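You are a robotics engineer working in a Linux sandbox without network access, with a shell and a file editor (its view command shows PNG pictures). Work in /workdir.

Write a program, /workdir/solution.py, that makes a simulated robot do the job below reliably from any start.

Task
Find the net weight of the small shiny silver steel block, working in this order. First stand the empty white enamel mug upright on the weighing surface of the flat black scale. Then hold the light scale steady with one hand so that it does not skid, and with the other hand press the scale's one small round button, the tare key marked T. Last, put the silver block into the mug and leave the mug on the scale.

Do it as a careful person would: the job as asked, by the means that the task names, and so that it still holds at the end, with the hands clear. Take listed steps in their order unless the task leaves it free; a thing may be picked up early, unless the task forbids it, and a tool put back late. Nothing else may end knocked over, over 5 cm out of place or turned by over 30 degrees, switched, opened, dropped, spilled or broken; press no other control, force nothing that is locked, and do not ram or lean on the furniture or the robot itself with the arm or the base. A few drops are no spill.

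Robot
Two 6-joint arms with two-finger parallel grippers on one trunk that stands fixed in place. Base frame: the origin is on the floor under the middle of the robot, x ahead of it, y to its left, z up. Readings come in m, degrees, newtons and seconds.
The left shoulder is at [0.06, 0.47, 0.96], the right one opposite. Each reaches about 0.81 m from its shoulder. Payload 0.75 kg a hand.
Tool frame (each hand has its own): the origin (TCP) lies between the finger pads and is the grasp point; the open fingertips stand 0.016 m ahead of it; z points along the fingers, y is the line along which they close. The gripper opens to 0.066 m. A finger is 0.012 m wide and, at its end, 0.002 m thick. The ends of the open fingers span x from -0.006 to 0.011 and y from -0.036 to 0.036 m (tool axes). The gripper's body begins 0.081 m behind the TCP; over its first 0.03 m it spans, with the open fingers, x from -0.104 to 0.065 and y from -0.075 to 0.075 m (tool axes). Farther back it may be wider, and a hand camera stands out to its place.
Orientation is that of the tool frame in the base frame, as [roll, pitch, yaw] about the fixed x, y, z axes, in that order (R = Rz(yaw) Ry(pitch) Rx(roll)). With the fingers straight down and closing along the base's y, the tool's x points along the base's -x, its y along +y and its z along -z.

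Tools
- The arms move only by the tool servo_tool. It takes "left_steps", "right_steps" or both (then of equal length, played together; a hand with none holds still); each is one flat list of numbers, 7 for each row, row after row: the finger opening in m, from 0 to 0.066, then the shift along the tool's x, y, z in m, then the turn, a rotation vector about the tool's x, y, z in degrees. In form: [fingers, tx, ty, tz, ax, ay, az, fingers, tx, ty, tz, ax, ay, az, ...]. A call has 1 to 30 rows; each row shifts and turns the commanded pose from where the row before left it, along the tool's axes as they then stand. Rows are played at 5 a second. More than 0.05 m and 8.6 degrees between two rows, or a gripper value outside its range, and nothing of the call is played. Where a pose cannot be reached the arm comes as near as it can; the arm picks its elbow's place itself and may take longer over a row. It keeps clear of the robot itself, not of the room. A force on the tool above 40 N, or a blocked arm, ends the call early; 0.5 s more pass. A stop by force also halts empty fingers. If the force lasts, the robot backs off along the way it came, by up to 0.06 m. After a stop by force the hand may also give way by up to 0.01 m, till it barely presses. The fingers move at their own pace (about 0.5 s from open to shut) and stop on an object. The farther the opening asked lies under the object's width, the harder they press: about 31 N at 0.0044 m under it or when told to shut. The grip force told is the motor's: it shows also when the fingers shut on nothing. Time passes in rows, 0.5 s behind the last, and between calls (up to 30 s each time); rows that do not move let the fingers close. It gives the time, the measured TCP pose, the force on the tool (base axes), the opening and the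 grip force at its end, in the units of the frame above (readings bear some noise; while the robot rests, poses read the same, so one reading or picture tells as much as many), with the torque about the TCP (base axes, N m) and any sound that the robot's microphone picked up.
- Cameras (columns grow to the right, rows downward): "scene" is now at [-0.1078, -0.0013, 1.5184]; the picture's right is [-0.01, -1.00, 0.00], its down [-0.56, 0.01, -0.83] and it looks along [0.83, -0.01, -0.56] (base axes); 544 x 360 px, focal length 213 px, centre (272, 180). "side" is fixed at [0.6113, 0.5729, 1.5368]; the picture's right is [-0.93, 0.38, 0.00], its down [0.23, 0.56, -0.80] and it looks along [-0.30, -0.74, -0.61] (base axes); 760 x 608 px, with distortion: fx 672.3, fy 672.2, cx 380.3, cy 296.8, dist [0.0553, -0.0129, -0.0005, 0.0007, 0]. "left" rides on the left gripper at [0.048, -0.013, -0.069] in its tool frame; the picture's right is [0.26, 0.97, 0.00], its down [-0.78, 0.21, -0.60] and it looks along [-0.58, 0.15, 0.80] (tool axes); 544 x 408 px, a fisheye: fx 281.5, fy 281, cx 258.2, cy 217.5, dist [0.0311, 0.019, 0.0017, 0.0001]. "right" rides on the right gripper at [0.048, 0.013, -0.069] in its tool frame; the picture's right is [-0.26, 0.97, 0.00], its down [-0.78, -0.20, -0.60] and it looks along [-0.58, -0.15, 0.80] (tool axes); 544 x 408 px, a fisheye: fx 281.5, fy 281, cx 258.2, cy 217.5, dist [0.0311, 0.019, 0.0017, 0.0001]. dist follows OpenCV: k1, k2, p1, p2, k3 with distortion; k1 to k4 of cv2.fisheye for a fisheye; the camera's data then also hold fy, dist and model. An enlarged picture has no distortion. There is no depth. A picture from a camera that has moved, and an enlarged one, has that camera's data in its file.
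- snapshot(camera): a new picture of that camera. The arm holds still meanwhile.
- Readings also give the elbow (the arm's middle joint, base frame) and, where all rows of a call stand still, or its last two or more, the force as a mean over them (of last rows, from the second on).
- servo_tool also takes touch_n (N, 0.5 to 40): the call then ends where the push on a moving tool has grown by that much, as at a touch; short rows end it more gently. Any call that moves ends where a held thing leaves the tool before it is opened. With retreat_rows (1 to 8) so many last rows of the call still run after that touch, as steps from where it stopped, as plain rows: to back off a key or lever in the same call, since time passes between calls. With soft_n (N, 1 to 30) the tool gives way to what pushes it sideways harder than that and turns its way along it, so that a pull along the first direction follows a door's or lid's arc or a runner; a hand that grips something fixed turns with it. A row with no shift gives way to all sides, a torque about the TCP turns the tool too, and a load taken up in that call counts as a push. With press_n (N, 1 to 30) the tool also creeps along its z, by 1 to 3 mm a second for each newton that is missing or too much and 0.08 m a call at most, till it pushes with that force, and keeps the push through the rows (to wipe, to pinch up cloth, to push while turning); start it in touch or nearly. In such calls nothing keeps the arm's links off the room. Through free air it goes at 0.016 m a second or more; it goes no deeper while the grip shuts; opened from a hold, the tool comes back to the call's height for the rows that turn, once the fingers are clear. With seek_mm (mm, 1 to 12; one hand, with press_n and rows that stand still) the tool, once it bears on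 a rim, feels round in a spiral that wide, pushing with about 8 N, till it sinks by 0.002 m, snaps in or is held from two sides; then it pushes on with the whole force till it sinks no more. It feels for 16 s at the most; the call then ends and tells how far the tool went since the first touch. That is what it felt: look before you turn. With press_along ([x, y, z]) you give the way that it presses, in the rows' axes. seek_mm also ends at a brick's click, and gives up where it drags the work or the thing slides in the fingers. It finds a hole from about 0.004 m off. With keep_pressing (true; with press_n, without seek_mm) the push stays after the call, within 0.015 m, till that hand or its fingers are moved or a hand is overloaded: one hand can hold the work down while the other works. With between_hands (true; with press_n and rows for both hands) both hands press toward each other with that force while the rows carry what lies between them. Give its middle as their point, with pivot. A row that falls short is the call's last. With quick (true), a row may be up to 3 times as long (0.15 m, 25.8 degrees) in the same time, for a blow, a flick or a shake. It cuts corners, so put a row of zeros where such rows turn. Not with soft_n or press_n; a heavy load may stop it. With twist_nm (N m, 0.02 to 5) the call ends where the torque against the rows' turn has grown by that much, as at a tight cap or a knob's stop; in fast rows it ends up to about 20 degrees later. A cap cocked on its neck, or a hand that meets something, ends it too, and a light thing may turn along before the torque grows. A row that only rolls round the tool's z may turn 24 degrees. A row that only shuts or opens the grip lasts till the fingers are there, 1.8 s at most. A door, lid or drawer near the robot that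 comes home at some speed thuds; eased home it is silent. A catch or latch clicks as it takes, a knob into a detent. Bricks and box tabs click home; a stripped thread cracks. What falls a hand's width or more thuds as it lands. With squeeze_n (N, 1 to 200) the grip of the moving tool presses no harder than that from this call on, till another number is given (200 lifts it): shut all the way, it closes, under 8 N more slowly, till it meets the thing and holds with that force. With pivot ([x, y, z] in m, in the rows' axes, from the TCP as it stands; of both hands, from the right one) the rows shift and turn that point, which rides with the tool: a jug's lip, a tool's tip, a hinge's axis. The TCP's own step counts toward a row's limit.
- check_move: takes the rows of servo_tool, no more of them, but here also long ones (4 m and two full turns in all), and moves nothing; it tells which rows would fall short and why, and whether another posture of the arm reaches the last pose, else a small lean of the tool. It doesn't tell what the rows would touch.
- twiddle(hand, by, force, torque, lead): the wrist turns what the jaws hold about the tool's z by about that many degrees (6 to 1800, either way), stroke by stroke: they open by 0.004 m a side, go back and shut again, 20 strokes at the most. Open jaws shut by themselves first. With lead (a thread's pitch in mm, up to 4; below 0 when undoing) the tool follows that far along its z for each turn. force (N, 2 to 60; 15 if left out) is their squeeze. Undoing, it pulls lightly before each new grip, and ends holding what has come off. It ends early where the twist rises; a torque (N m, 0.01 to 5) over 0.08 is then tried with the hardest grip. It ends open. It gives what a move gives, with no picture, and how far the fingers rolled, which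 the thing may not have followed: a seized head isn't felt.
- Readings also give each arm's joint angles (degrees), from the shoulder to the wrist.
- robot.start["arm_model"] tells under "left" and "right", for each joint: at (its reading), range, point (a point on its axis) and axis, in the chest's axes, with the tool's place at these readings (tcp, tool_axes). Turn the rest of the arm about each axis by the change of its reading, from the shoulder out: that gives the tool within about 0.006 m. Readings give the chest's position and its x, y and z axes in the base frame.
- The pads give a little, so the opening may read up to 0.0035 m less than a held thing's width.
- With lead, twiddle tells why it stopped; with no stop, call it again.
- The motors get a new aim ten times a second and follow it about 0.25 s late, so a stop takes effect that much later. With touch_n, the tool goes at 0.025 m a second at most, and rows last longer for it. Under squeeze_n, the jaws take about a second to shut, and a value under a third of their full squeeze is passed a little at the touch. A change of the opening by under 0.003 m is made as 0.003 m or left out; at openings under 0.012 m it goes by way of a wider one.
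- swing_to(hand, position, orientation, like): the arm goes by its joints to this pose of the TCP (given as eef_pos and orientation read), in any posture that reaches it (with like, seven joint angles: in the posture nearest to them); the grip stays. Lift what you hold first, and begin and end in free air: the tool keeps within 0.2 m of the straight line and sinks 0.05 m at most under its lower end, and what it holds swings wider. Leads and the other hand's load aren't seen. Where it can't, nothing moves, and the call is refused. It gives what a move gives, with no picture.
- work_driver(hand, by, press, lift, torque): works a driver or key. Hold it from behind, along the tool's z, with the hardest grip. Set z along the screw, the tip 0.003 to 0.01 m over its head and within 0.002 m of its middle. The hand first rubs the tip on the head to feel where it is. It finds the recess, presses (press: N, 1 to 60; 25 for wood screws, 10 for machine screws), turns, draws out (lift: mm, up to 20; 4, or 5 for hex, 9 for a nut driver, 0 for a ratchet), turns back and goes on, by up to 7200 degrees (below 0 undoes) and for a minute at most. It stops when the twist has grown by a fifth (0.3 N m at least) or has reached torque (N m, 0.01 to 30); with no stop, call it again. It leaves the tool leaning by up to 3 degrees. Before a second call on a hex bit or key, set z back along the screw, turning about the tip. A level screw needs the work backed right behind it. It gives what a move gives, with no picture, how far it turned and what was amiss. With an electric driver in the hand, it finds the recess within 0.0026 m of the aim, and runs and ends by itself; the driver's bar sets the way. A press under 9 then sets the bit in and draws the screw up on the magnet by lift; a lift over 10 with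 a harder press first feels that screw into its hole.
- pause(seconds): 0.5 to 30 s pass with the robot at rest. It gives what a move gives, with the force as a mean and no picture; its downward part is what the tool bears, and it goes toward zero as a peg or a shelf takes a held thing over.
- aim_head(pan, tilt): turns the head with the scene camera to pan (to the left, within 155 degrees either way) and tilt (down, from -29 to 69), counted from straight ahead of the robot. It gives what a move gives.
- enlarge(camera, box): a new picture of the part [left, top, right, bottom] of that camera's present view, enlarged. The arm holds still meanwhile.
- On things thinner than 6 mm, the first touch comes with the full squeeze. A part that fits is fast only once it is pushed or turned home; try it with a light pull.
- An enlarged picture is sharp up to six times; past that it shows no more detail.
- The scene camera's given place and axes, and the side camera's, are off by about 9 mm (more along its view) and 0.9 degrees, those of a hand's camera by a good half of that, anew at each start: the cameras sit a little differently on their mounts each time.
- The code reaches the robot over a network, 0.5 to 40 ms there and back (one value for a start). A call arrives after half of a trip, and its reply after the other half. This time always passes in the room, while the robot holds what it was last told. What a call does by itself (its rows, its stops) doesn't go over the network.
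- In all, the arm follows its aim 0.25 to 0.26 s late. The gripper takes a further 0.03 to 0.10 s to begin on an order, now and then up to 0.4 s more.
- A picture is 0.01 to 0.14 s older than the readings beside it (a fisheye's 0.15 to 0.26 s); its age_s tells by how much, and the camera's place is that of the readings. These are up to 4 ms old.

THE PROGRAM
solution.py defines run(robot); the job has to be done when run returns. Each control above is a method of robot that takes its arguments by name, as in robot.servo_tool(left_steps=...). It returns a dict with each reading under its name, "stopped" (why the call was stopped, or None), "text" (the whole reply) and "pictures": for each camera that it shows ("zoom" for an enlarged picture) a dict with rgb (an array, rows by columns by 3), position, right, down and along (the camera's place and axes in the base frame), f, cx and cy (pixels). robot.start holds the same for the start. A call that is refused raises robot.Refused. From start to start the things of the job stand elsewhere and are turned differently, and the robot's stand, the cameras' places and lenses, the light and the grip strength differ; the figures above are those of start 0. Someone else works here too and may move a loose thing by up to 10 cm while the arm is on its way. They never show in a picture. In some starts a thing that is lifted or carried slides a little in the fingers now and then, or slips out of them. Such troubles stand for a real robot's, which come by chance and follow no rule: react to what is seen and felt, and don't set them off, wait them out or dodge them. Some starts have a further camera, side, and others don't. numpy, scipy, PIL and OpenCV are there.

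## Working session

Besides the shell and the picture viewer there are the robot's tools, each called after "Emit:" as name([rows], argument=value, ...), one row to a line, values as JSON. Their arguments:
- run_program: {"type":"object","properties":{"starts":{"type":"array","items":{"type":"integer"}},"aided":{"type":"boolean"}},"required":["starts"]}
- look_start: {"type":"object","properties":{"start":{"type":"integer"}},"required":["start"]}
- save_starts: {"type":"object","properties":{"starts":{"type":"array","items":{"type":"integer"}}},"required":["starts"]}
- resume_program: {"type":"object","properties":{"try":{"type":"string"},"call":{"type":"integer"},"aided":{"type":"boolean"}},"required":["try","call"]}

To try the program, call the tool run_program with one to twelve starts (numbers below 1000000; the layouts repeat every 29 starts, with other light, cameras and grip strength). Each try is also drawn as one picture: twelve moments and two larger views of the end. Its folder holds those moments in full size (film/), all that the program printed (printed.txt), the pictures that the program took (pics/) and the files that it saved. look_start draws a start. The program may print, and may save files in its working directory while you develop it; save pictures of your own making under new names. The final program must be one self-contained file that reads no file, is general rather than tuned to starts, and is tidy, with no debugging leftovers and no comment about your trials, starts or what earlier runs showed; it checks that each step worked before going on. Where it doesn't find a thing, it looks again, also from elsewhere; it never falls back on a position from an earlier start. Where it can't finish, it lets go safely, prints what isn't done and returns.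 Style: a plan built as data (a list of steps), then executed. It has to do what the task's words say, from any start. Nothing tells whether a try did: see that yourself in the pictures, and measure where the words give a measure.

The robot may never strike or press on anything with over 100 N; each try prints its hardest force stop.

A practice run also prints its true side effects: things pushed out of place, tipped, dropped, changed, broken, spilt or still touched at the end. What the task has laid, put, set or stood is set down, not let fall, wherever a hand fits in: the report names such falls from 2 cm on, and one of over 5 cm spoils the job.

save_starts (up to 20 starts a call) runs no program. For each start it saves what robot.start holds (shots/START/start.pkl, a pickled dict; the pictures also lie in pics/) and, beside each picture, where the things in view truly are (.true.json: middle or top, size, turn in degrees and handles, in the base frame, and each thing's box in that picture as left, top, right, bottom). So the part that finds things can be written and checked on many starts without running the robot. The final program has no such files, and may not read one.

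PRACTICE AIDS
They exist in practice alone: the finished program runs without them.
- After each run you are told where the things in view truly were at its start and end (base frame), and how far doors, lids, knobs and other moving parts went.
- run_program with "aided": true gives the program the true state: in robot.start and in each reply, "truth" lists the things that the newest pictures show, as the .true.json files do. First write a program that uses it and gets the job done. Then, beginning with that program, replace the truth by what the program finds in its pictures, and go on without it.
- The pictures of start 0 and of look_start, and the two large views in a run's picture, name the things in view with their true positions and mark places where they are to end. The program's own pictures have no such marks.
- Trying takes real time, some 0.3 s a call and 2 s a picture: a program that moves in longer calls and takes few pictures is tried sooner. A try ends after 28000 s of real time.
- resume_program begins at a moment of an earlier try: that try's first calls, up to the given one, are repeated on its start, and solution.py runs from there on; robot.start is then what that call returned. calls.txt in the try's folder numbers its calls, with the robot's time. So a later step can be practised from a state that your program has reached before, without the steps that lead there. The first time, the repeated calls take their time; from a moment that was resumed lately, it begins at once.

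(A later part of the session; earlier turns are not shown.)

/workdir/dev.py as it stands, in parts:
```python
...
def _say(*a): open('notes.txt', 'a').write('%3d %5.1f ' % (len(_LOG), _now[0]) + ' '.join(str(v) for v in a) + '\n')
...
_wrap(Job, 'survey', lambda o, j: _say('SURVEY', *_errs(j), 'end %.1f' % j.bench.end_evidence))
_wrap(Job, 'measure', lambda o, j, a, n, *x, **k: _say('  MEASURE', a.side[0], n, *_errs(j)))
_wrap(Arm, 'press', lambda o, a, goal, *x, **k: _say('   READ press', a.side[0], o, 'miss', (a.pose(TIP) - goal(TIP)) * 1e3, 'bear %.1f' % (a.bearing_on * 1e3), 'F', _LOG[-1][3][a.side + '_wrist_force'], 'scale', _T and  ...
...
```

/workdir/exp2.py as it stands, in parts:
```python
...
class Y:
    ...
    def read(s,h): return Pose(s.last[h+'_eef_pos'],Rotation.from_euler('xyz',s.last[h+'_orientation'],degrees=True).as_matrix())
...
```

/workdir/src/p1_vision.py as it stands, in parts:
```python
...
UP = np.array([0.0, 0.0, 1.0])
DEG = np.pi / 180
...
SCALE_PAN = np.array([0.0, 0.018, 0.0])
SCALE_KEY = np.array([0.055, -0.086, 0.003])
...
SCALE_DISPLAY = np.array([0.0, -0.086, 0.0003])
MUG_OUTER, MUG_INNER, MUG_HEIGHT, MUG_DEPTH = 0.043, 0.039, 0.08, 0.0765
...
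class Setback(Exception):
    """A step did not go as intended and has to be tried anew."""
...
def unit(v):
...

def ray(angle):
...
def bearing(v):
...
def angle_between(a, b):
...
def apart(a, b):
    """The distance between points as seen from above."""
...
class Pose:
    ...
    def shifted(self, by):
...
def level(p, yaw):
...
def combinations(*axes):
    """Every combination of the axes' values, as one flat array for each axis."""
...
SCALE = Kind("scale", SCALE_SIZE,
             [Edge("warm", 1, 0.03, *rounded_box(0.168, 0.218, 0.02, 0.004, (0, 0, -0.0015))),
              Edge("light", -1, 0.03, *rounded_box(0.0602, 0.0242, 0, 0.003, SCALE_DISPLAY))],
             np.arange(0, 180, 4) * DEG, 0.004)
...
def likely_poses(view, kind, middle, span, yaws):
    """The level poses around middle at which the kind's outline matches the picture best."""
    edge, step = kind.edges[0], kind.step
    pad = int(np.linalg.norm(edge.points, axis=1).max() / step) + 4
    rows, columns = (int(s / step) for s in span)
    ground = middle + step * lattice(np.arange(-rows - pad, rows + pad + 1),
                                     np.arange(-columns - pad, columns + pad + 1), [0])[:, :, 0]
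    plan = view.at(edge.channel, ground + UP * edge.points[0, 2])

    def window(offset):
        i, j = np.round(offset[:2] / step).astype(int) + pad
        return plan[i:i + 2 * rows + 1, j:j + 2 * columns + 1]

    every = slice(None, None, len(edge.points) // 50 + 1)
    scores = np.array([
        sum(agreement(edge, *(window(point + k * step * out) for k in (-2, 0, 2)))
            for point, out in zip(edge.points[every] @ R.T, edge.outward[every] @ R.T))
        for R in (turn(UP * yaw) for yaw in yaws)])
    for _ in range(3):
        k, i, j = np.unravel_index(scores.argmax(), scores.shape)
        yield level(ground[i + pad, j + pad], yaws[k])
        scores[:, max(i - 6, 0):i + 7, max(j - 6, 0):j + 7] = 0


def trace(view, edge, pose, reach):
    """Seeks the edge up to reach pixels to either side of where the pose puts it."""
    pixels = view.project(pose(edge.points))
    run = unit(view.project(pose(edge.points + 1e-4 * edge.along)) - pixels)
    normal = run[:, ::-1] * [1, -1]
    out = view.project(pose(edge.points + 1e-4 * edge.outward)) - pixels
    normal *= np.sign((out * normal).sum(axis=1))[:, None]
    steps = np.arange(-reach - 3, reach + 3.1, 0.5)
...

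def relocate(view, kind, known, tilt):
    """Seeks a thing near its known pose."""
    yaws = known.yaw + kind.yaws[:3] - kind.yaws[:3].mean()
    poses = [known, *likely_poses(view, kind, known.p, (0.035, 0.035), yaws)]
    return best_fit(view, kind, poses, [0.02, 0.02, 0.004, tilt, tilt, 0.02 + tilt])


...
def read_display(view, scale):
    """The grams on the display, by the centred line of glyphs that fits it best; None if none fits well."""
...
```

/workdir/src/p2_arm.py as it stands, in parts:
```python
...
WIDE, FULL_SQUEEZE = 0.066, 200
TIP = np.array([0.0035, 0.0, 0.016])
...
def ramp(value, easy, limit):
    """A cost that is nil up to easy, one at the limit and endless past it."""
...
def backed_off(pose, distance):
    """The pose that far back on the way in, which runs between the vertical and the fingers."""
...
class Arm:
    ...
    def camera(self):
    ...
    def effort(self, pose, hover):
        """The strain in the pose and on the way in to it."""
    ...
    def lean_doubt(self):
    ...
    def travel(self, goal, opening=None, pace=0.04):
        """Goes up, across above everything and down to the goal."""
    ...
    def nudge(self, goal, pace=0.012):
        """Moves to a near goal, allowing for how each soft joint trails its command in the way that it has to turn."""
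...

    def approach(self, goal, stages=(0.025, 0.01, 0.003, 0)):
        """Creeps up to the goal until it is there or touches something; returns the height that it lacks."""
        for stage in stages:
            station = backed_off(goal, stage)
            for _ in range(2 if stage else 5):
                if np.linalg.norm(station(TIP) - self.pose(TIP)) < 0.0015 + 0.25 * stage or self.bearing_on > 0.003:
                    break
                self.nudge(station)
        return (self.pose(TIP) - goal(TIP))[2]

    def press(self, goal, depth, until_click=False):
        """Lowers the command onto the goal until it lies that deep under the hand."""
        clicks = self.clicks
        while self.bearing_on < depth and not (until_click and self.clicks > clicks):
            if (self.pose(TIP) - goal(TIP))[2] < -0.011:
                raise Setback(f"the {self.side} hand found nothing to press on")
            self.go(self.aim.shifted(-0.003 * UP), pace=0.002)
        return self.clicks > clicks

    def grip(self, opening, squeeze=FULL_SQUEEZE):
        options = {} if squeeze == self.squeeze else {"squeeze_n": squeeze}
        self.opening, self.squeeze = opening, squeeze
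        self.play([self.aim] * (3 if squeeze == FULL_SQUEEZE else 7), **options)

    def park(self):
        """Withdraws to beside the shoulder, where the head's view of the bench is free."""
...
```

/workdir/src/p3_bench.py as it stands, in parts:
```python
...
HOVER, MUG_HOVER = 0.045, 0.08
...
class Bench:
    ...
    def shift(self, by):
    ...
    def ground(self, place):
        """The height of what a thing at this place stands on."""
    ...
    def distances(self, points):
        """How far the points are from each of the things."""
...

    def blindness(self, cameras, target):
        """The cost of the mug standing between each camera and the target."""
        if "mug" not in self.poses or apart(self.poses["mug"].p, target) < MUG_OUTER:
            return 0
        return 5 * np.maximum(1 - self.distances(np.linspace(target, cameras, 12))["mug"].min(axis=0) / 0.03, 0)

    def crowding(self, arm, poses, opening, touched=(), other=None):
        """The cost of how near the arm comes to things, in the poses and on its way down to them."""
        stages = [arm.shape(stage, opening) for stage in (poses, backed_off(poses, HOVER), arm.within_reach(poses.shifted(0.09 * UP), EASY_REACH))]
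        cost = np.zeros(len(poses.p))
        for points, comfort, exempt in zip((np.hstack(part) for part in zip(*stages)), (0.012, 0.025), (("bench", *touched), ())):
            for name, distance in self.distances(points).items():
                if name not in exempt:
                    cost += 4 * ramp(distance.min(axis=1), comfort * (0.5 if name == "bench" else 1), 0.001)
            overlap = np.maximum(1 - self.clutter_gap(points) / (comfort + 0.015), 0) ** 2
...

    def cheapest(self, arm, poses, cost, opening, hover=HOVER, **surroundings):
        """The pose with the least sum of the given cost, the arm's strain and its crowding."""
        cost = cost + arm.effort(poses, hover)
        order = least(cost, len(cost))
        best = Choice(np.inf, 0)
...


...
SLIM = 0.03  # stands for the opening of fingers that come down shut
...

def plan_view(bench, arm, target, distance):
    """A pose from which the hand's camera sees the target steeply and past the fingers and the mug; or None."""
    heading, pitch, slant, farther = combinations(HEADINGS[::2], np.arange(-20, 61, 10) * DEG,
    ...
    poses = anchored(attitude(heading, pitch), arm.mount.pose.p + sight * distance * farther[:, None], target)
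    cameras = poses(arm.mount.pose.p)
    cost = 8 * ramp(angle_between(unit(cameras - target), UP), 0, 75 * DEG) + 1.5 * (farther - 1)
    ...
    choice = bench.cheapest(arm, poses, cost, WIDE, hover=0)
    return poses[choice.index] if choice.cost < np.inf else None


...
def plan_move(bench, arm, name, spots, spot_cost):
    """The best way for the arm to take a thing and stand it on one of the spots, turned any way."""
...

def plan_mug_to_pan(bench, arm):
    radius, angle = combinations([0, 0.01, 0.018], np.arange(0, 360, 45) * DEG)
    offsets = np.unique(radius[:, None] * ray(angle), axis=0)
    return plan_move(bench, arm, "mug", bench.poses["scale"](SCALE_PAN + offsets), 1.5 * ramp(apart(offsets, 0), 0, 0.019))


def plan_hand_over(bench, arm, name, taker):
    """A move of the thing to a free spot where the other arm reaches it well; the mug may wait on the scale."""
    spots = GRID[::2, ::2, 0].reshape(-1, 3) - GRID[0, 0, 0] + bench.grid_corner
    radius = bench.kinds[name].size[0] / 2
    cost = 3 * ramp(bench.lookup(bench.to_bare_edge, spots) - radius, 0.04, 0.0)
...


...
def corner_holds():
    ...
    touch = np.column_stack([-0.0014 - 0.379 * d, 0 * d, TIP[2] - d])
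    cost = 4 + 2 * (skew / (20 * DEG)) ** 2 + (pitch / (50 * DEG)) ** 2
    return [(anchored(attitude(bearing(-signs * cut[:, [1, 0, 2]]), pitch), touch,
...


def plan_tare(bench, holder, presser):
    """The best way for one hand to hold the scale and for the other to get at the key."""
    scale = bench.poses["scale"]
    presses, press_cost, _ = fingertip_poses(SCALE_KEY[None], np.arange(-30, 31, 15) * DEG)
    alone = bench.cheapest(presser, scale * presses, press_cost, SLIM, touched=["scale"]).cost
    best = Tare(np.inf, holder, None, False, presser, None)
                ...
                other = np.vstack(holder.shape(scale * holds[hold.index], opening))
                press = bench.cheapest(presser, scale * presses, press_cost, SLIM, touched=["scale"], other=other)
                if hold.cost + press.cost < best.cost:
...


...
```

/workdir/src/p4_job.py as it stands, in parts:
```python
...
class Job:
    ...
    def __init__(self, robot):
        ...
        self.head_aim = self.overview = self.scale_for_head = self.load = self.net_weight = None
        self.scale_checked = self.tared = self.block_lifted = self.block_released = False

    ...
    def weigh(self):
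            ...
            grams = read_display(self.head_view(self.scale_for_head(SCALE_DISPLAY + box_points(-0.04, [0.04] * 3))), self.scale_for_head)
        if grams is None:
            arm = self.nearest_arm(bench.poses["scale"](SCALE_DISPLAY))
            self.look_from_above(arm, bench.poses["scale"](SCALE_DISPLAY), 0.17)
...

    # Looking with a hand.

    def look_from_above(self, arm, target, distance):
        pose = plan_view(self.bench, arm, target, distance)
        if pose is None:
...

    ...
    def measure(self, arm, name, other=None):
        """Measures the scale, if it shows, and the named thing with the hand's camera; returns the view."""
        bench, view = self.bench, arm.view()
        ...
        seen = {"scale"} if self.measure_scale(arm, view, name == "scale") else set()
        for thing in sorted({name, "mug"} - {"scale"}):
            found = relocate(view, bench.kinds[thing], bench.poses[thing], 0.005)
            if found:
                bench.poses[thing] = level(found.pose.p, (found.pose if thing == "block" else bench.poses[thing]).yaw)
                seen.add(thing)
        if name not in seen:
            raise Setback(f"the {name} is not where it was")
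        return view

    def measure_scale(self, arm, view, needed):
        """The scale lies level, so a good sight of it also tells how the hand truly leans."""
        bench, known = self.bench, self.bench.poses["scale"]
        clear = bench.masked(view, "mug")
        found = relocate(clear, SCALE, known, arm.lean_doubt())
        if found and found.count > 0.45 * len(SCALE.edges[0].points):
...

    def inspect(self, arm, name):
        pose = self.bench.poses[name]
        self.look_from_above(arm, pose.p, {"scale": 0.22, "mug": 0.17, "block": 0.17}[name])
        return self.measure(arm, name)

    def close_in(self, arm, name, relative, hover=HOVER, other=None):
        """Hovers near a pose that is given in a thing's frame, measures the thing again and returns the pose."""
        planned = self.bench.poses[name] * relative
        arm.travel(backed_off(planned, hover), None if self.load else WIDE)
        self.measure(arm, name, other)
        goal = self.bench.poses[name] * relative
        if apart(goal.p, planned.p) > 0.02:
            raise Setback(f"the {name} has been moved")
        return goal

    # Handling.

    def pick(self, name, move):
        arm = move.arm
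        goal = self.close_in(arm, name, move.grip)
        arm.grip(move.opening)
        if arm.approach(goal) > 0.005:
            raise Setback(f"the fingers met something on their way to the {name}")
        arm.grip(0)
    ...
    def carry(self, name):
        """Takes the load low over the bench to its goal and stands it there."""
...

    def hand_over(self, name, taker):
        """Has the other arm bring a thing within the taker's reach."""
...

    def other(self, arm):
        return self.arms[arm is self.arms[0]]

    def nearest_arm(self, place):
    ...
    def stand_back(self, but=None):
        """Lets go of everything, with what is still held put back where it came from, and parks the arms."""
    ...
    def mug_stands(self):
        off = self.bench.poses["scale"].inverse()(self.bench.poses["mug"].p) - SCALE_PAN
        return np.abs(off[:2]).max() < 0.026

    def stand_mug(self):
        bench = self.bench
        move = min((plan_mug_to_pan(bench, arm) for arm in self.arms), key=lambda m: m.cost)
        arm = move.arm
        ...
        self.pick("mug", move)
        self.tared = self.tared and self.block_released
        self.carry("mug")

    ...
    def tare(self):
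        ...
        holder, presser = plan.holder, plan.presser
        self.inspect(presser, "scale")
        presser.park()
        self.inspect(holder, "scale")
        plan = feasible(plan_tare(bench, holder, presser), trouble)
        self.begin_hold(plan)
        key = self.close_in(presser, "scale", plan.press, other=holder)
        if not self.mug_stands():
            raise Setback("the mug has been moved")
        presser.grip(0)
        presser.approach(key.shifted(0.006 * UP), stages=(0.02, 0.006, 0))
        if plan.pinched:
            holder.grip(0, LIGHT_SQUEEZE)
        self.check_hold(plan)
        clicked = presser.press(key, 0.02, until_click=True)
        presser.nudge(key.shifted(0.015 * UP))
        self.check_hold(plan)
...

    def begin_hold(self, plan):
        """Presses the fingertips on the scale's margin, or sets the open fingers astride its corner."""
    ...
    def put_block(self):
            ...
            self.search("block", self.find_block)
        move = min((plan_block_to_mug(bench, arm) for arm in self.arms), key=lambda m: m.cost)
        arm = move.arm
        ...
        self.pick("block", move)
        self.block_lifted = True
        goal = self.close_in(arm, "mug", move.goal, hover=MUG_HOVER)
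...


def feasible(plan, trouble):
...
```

View /tmp/b.png

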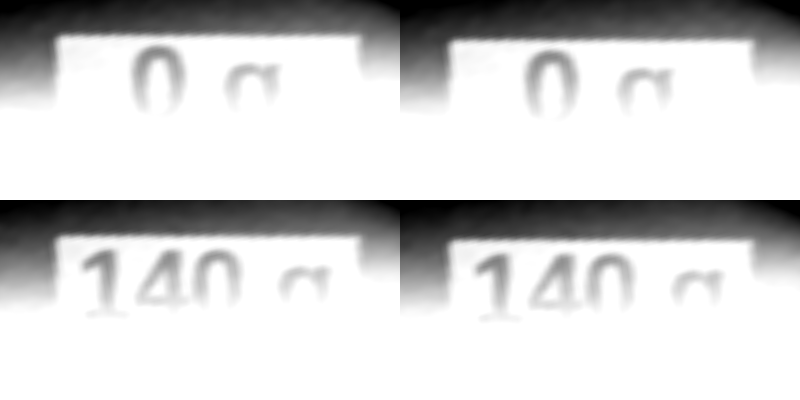

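```bash
cd /workdir && python3 - <<'E'
def edit(p,*pairs):
    s=open(p).read()
    for a,b in pairs:
        if isinstance(a,tuple):
            i=s.index(a[0]); j=s.index(a[1],i); s=s[:i]+b+s[j:]
        else:
            assert s.count(a)==1,(a,s.count(a)); s=s.replace(a,b)
    open(p,'w').write(s)
open('ed.py','w').write('''def edit(p,*pairs):
    s=open(p).read()
    for a,b in pairs:
        if isinstance(a,tuple):
            i=s.index(a[0]); j=s.index(a[1],i) if a[1] else len(s); s=s[:i]+b+s[j:]
        else:
            assert s.count(a)==1,(a,s.count(a)); s=s.replace(a,b)
    open(p,'w').write(s)
P1,P2,P3,P4=['/workdir/src/'+n for n in('p1_vision.py','p2_arm.py','p3_bench.py','p4_job.py')]
''')
from ed import *
edit(P1,("def relocate(view, kind, known, tilt):","def relocate(view, kind, known, rise, tilt):"),
 ("[0.02, 0.02, 0.004, tilt, tilt, 0.02 + tilt]","[0.02, 0.02, rise, tilt, tilt, 0.02 + tilt]"))
edit(P2,(('    def approach','    def grip'),'''    def approach(self, goal, stages=(0.025, 0.01, 0.003, 0)):
        """Creeps down to the goal until it is there or touches something; returns the height that it lacks."""
        climb = (backed_off(goal, 1).p - goal.p)[2]
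        for stage in stages:
            for _ in range(2 if stage else 5):
                station = backed_off(goal, np.clip(self.height_over(goal) / climb, -0.003, stage))
                if np.linalg.norm(station(TIP) - self.pose(TIP)) < 0.0015 + 0.25 * stage or self.bearing_on > 0.003:
                    break
                self.nudge(station)
        return self.height_over(goal)

    def press(self, goal, depth, until_click=False):
        """Goes down on the goal in small steps until the command lies that deep under the hand; tells of a click."""
        clicks = self.clicks
        for _ in range(16):
            if self.bearing_on > depth or (until_click and self.clicks > clicks):
                return self.clicks > clicks
            if self.height_over(goal) < -0.011:
                break
            aside = (goal(TIP) - self.pose(TIP)) * [1, 1, 0] * (self.bearing_on < 0)
            self.nudge(self.pose.shifted(unit(aside) * max(np.linalg.norm(aside) - 0.002, 0) - 0.003 * UP), pace=0.002)
        raise Setback(f"the {self.side} hand found nothing to press on")

'''),
 ('    def approach','''    def height_over(self, goal):
        return (self.pose(TIP) - goal(TIP))[2]

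    def approach'''))
edit(P3,(('    def blindness','    def crowding'),'''    def blindness(self, cameras, target):
        """The cost of the mug standing between each camera and the target."""
        if target is None or "mug" not in self.poses or apart(self.poses["mug"].p, target) < MUG_OUTER:
            return 0
        return 5 * np.maximum(1 - self.distances(np.linspace(target, cameras, 12))["mug"].min(axis=0) / 0.03, 0)

'''),
 ('''                    cost += 4 * ramp(distance.min(axis=1), comfort * (0.5 if name == "bench" else 1), 0.001)''',
  '''                    room = comfort / 2 if name == "bench" else comfort
                    cost += 5 * ramp(distance.min(axis=1), room, room / 7)'''),
 ('''hover=HOVER, **surroundings):
        """The pose with the least sum of the given cost, the arm's strain and its crowding."""
        cost = cost + arm.effort(poses, hover)
''','''hover=HOVER, watch=None, **surroundings):
        """The pose with the least sum of the given cost, the arm's strain, its camera's blindness and its crowding."""
        cost = cost + arm.effort(poses, hover) + self.blindness(backed_off(poses, hover)(arm.mount.pose.p), watch)
'''),
 ('''def plan_view(bench, arm, target, distance):
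    """A pose from which the hand's camera sees the target steeply and past the fingers and the mug; or None."""''',
  '''def plan_view(bench, arm, target, distance, shunned):
    """A pose from which the hand's camera sees the target steeply, and not as from the shunned places; or None."""'''),
 (('    cameras = poses(arm.mount.pose.p)','    return poses[choice.index] if'),'''    sides = unit(poses(arm.mount.pose.p) - target)
    cost = 8 * ramp(angle_between(sides, UP), 0, 75 * DEG) + 1.5 * (farther - 1)
    cost += ramp(poses.p[:, 2], target[2] + 0.08, target[2] + 0.04)
    for place in shunned:
        cost += 12 * np.maximum(1 - angle_between(sides, unit(place - target)) / (40 * DEG), 0)
    choice = bench.cheapest(arm, poses, cost, WIDE, hover=0, watch=target)
'''),
 (('def plan_mug_to_pan','def plan_hand_over'),'''def plan_mug_to_pan(bench, arm):
    """The mug goes near the middle of the pan, drawn away from the key if a hand has to reach past it."""
    scale, away = bench.poses["scale"], unit((SCALE_PAN - SCALE_KEY) * [1, 1, 0])
    radius, angle = combinations([0, 0.01, 0.018], bearing(away) + np.arange(0, 360, 45) * DEG)
    offsets = np.unique(radius[:, None] * ray(angle), axis=0)
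    ideal = 0.018 * away * (apart(scale(SCALE_KEY), arm.shoulder) > apart(scale(SCALE_PAN), arm.shoulder) + 0.03)
    return plan_move(bench, arm, "mug", scale(SCALE_PAN + offsets), 1.5 * (apart(offsets, ideal) / 0.019) ** 2)


'''),
 ('''    scale = bench.poses["scale"]
    presses, press_cost, _''','''    scale = bench.poses["scale"]
    at_key = {"watch": scale(SCALE_KEY), "touched": ["scale"]}
    presses, press_cost, _'''),
 ('press_cost, SLIM, touched=["scale"]).cost','press_cost, SLIM, **at_key).cost'),
 ('press_cost, SLIM, touched=["scale"], other=other)','press_cost, SLIM, other=other, **at_key)'),
 ("cost = 4 + 2 * (skew","cost = 5 + 2 * (skew"),
)
edit(P4,
 ("        self.scale_checked = self.tared","        self.poor_looks = []\n        self.scale_checked = self.tared"),
 (('        if grams is None:\n            arm = self.nearest_arm','    # Looking with a hand'),'''        for _ in range(3):
            if grams is not None:
                break
            display = bench.poses["scale"](SCALE_DISPLAY)
            arm = self.nearest_arm(display)
            self.look_from_above(arm, display, 0.17)
            view = self.measure(arm, "scale")
            grams = read_display(view, bench.poses["scale"]) if view else None
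            if grams is None:
                self.poor_looks.append((display, arm.camera.p))
        return grams

'''),
 ('''    def look_from_above(self, arm, target, distance):
        pose = plan_view(self.bench, arm, target, distance)''','''    def poor_places(self, target):
        """The places from which a camera has looked at this spot in vain."""
        return [place for spot, place in self.poor_looks if apart(spot, target) < 0.025]

    def look_from_above(self, arm, target, distance):
        pose = plan_view(self.bench, arm, target, distance, self.poor_places(target))'''),
 ('''with the hand's camera; returns the view."""''','''with the hand's camera; returns the view or None."""'''),
 (('        for thing in sorted({name','    def measure_scale'),'''        for thing in sorted({name, "mug"} - {"scale"}):
            known, kind, rise = bench.poses[thing], bench.kinds[thing], 0.004
            if "scale" in seen:
                known = level([*known.p[:2], bench.ground(known.p) + kind.size[2]], known.yaw)
                rise = 0.001 + 0.01 * apart(known.p, bench.poses["scale"].p)
            found = relocate(view, kind, known, rise, 0.005)
            if found:
                bench.poses[thing] = level(found.pose.p, (found.pose if thing == "block" else known).yaw)
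                seen.add(thing)
        if name in seen:
            return view
        self.poor_looks.append((bench.poses[name].p, arm.camera.p))

'''),
 ("relocate(clear, SCALE, known, arm.lean_doubt())","relocate(clear, SCALE, known, 0.004, arm.lean_doubt())"),
 (('    def inspect','    # Handling'),'''    def inspect(self, arm, name):
        self.look_from_above(arm, self.bench.poses[name].p, 0.22 if name == "scale" else 0.17)
        view = self.measure(arm, name)
        if not view:
            raise Setback(f"the {name} is not where it was")
        return view

    def close_in(self, arm, name, relative, hover=HOVER, other=None):
        """Hovers near a pose that is given in a thing's frame, measures the thing again and returns the pose.

        If the thing was missed from here before and yet found in the same spot, the earlier measure stands.
        """
        known = self.bench.poses[name]
        arm.travel(backed_off(known * relative, hover), None if self.load else WIDE)
        blind = any(apart(place, arm.camera.p) < 0.025 for place in self.poor_places(known.p))
        if not (self.measure(arm, name, other) or blind):
            raise Setback(f"the {name} is not where it was")
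        goal = self.bench.poses[name] * relative
        if apart(goal.p, known(relative.p)) > 0.02:
            raise Setback(f"the {name} has been moved")
        return goal

'''),
 (('    def hand_over','    def other'),'''    def choose_arm(self, name, plan, destination, bearable):
        """The arm that is to move a thing. If that is hard for both, one first brings it within the other's reach."""
        move = min((plan(self.bench, arm) for arm in self.arms), key=lambda m: m.cost)
        taker = self.nearest_arm(destination)
        giver = self.other(taker)
        if move.cost < bearable or plan_hand_over(self.bench, giver, name, taker).cost + bearable / 3 >= move.cost:
            return move.arm if move.cost < np.inf else taker
        self.stand_back(but=giver)
        self.inspect(giver, "scale")
        self.inspect(giver, name)
        self.pick(name, feasible(plan_hand_over(self.bench, giver, name, taker), f"the {name} is out of reach"))
        self.carry(name)
        return taker

    def fetch(self, name, plan, destination, bearable):
        """Picks a thing up by the grip that the plan for its way needs."""
        arm = self.choose_arm(name, plan, destination, bearable)
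        self.stand_back(but=arm)
        self.inspect(arm, "scale")
        self.inspect(arm, name)
        self.pick(name, feasible(plan(self.bench, arm), f"the {name} can't be brought to its place"))

'''),
 ("np.abs(off[:2]).max() < 0.026","np.abs(off[:2]).max() < 0.028"),
 (('    def stand_mug','        self.tared = self.tared and'),'''    def stand_mug(self):
        self.fetch("mug", plan_mug_to_pan, self.bench.poses["scale"](SCALE_PAN), bearable=4)
'''),
 (('        self.inspect(presser, "scale")','        if plan.pinched:\n            holder.grip(0, LIGHT'),'''        self.inspect(presser, "scale")
        for_presser = bench.poses["scale"].p
        presser.park()
        self.inspect(holder, "scale")
        plan = feasible(plan_tare(bench, holder, presser), trouble)
        self.begin_hold(plan)
        if apart(for_presser, bench.poses["scale"].p) < 0.025:
            bench.shift(for_presser - bench.poses["scale"].p)
        key = self.close_in(presser, "scale", plan.press, other=holder)
        if not self.mug_stands():
            raise Setback("the mug has been moved")
        presser.grip(0)
        if presser.approach(key.shifted(0.01 * UP), stages=(0.018, 0.005, 0)) > 0.005:
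            raise Setback("the hand met something on its way to the key")
'''),
 (('        move = min((plan_block_to_mug','        self.block_lifted = True'),'''        self.fetch("block", plan_block_to_mug, bench.poses["mug"].p, bearable=12)
        arm, move, _ = self.load
'''),
)
edit('dev.py',("_say('  MEASURE', a.side[0], n,","_say('  MEASURE', a.side[0], n, 'ok' if o else 'FAILED',"))
E
./mk dev; (for i in 0 1; do python3 t4.py $(seq $i 2 28) > /tmp/t4_$i.txt & done; wait); cat /tmp/t4_[01].txt | sort -n | sed 's/ s0\./ /g'
```

```text
1428 lib.py
0 direct inf relay 2.5 mug 1.7 l[t37 r-23 546] tare 3.0 top l[t9 r31 479] r[t35 r-141 559] block 4.0 l[t37 r78 463] l[t24 r4 555] fall 42 8.0s
1 mug 1.0 l[t30 r-25 533] tare 7.7 PINCH l[t8 r53 477] r[t52 r39 568] block 2.1 l[t39 r64 388] l[t16 r1 533] fall 35 6.2s
2 mug 2.4 l[t37 r-20 571] tare 7.2 PINCH l[t8 r-1 508] r[t46 r30 562] block 4.2 l[t39 r-109 466] l[t31 r0 549] fall 41 5.7s
3 direct 6.0 relay 2.7 mug 2.1 l[t37 r-24 562] tare 5.8 PINCH r[t31 r-56 540] l[t14 r-84 524] block 3.5 l[t39 r78 541] l[t31 r-4 538] fall 41 5.6s
4 mug 3.8 l[t37 r-18 581] tare 5.4 PINCH r[t23 r3 542] l[t0 r-4 471] block 5.0 l[t40 r75 373] l[t23 r-1 522] fall 45 3.6s
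5 lack 38 push 1.2 l[t0 r-91 523] [ -0.  -54.3   0. ] mug 0.2 l[t12 r39 530] tare 8.0 top r[t59 r0 578] l[t24 r4 572] block 1.8 l[t40 r28 451] l[t16 r0 515] fall 35 4.9s
6 mug 0.8 l[t21 r-31 547] tare 7.3 top r[t59 r-43 570] l[t24 r2 567] block 1.8 l[t39 r45 363] l[t15 r-3 509] fall 35 3.6s
7 direct inf relay 2.5 mug 1.9 l[t37 r16 557] tare 3.3 top r[t55 r-12 570] l[t14 r-69 520] block 2.1 l[t37 r-13 429] l[t7 r54 489] fall 34 5.0s
8 direct inf relay 2.3 mug 1.7 l[t36 r-23 546] tare 5.8 PINCH r[t31 r-31 543] l[t17 r67 530] block 3.0 l[t39 r-84 358] l[t23 r-11 535] fall 37 4.9s
9 direct inf relay 2.2 mug 1.6 l[t30 r32 520] tare 7.5 PINCH r[t40 r-8 545] l[t41 r-27 558] block 5.2 l[t39 r100 335] l[t40 r5 545] fall 45 5.0s
10 lack 24 push 0.2 l[t0 r-86 511] [39.  0.  0.] mug 0.9 l[t21 r-31 552] tare 7.0 top l[t0 r-16 441] r[t61 r-40 589] block 2.1 l[t37 r98 404] l[t8 r3 536] fall 34 5.5s
11 direct inf relay 2.3 mug 1.8 l[t37 r-52 537] tare 3.5 top l[t9 r39 507] r[t41 r-137 509] block 4.5 l[t39 r101 413] l[t31 r0 561] fall 41 8.0s
12 mug 2.3 l[t37 r-30 569] tare 4.6 top r[t59 r-52 575] l[t31 r-99 541] block 2.7 l[t39 r61 470] l[t24 r-2 548] fall 37 3.2s
13 mug 1.7 r[t37 r75 512] tare 2.1 top r[t37 r-44 562] l[t24 r-62 502] block 4.9 r[t39 r-92 404] r[t40 r5 552] fall 45 3.2s
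14 direct inf relay 2.4 mug 1.7 l[t37 r-23 546] tare 6.8 PINCH r[t31 r8 529] l[t41 r-22 541] block 3.8 l[t39 r-79 417] l[t31 r13 550] fall 41 4.8s
15 direct inf relay 2.5 mug 1.3 l[t29 r27 551] tare 3.7 top l[t9 r-26 463] r[t57 r-61 556] block 5.2 l[t24 r-11 547] l[t15 r0 544] fall 39 3.7s
16 direct 6.6 relay 2.1 mug 1.6 l[t37 r-38 515] tare 5.7 PINCH r[t40 r-35 529] l[t9 r-27 513] block 4.5 l[t39 r80 464] l[t40 r3 545] fall 45 5.9s
17 direct inf relay 6.8 mug 1.1 l[t29 r28 540] tare 6.2 PINCH r[t24 r-5 542] l[t30 r-88 548] block 4.0 l[t39 r115 529] l[t31 r-3 544] fall 41 4.9s
18 direct 5.9 relay 3.1 mug 2.8 l[t37 r27 562] tare 5.7 PINCH r[t24 r40 542] l[t17 r-57 539] block 12.2 l[t50 r-100 348] l[t32 r-3 587] fall 47 4.5s
19 mug 0.9 l[t22 r33 552] tare 6.0 PINCH r[t48 r37 545] l[t0 r38 494] block 2.4 l[t39 r66 457] l[t24 r-3 528] fall 37 2.7s
20 mug 0.6 l[t21 r-31 531] tare 6.1 top r[t50 r52 561] l[t24 r-17 564] block 1.9 l[t37 r60 366] l[t7 r1 520] fall 34 6.3s
21 direct 6.2 relay 2.1 mug 1.0 l[t30 r29 536] tare 4.2 top r[t56 r-24 571] l[t31 r-86 546] block 2.8 l[t24 r15 364] l[t16 r1 538] fall 39 4.5s
22 direct 9.8 relay 2.5 mug 1.9 l[t37 r-20 557] tare 4.1 top l[t9 r0 408] r[t51 r57 450] block 4.6 l[t24 r81 546] l[t8 r-3 533] fall 37 9.9s
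23 direct inf relay 2.7 mug 2.3 l[t37 r-38 564] tare 4.1 top l[t9 r15 506] r[t56 r87 460] block 5.3 l[t39 r111 565] l[t32 r0 566] fall 41 7.8s
24 direct inf relay 2.2 mug 2.9 l[t37 r53 504] tare 2.8 top l[t19 r30 527] r[t46 r-55 572] block 6.9 l[t39 r91 424] l[t40 r-5 578] fall 45 5.0s
25 mug 2.8 l[t36 r20 571] tare 6.3 PINCH r[t48 r6 556] l[t15 r-84 520] block 5.9 l[t39 r115 411] l[t40 r12 566] fall 45 3.6s
26 mug 1.6 l[t37 r-22 541] tare 4.4 top r[t56 r-38 568] l[t31 r-92 539] block 2.4 l[t39 r-53 443] l[t24 r-2 536] fall 37 3.7s
27 direct 8.2 relay 2.3 mug 1.7 l[t37 r-23 546] tare 2.9 top r[t45 r-7 541] l[t31 r-86 557] block 5.0 l[t39 r87 453] l[t24 r-5 525] fall 45 4.6s
28 lack 15 push 1.8 l[t0 r-9 509] [ -0.  -32.5   0. ] mug 0.3 l[t12 r-55 538] tare 7.0 top r[t59 r17 576] l[t24 r0 567] block 2.2 l[t37 r-106 272] l[t8 r9 529] fall 34 4.9s
```

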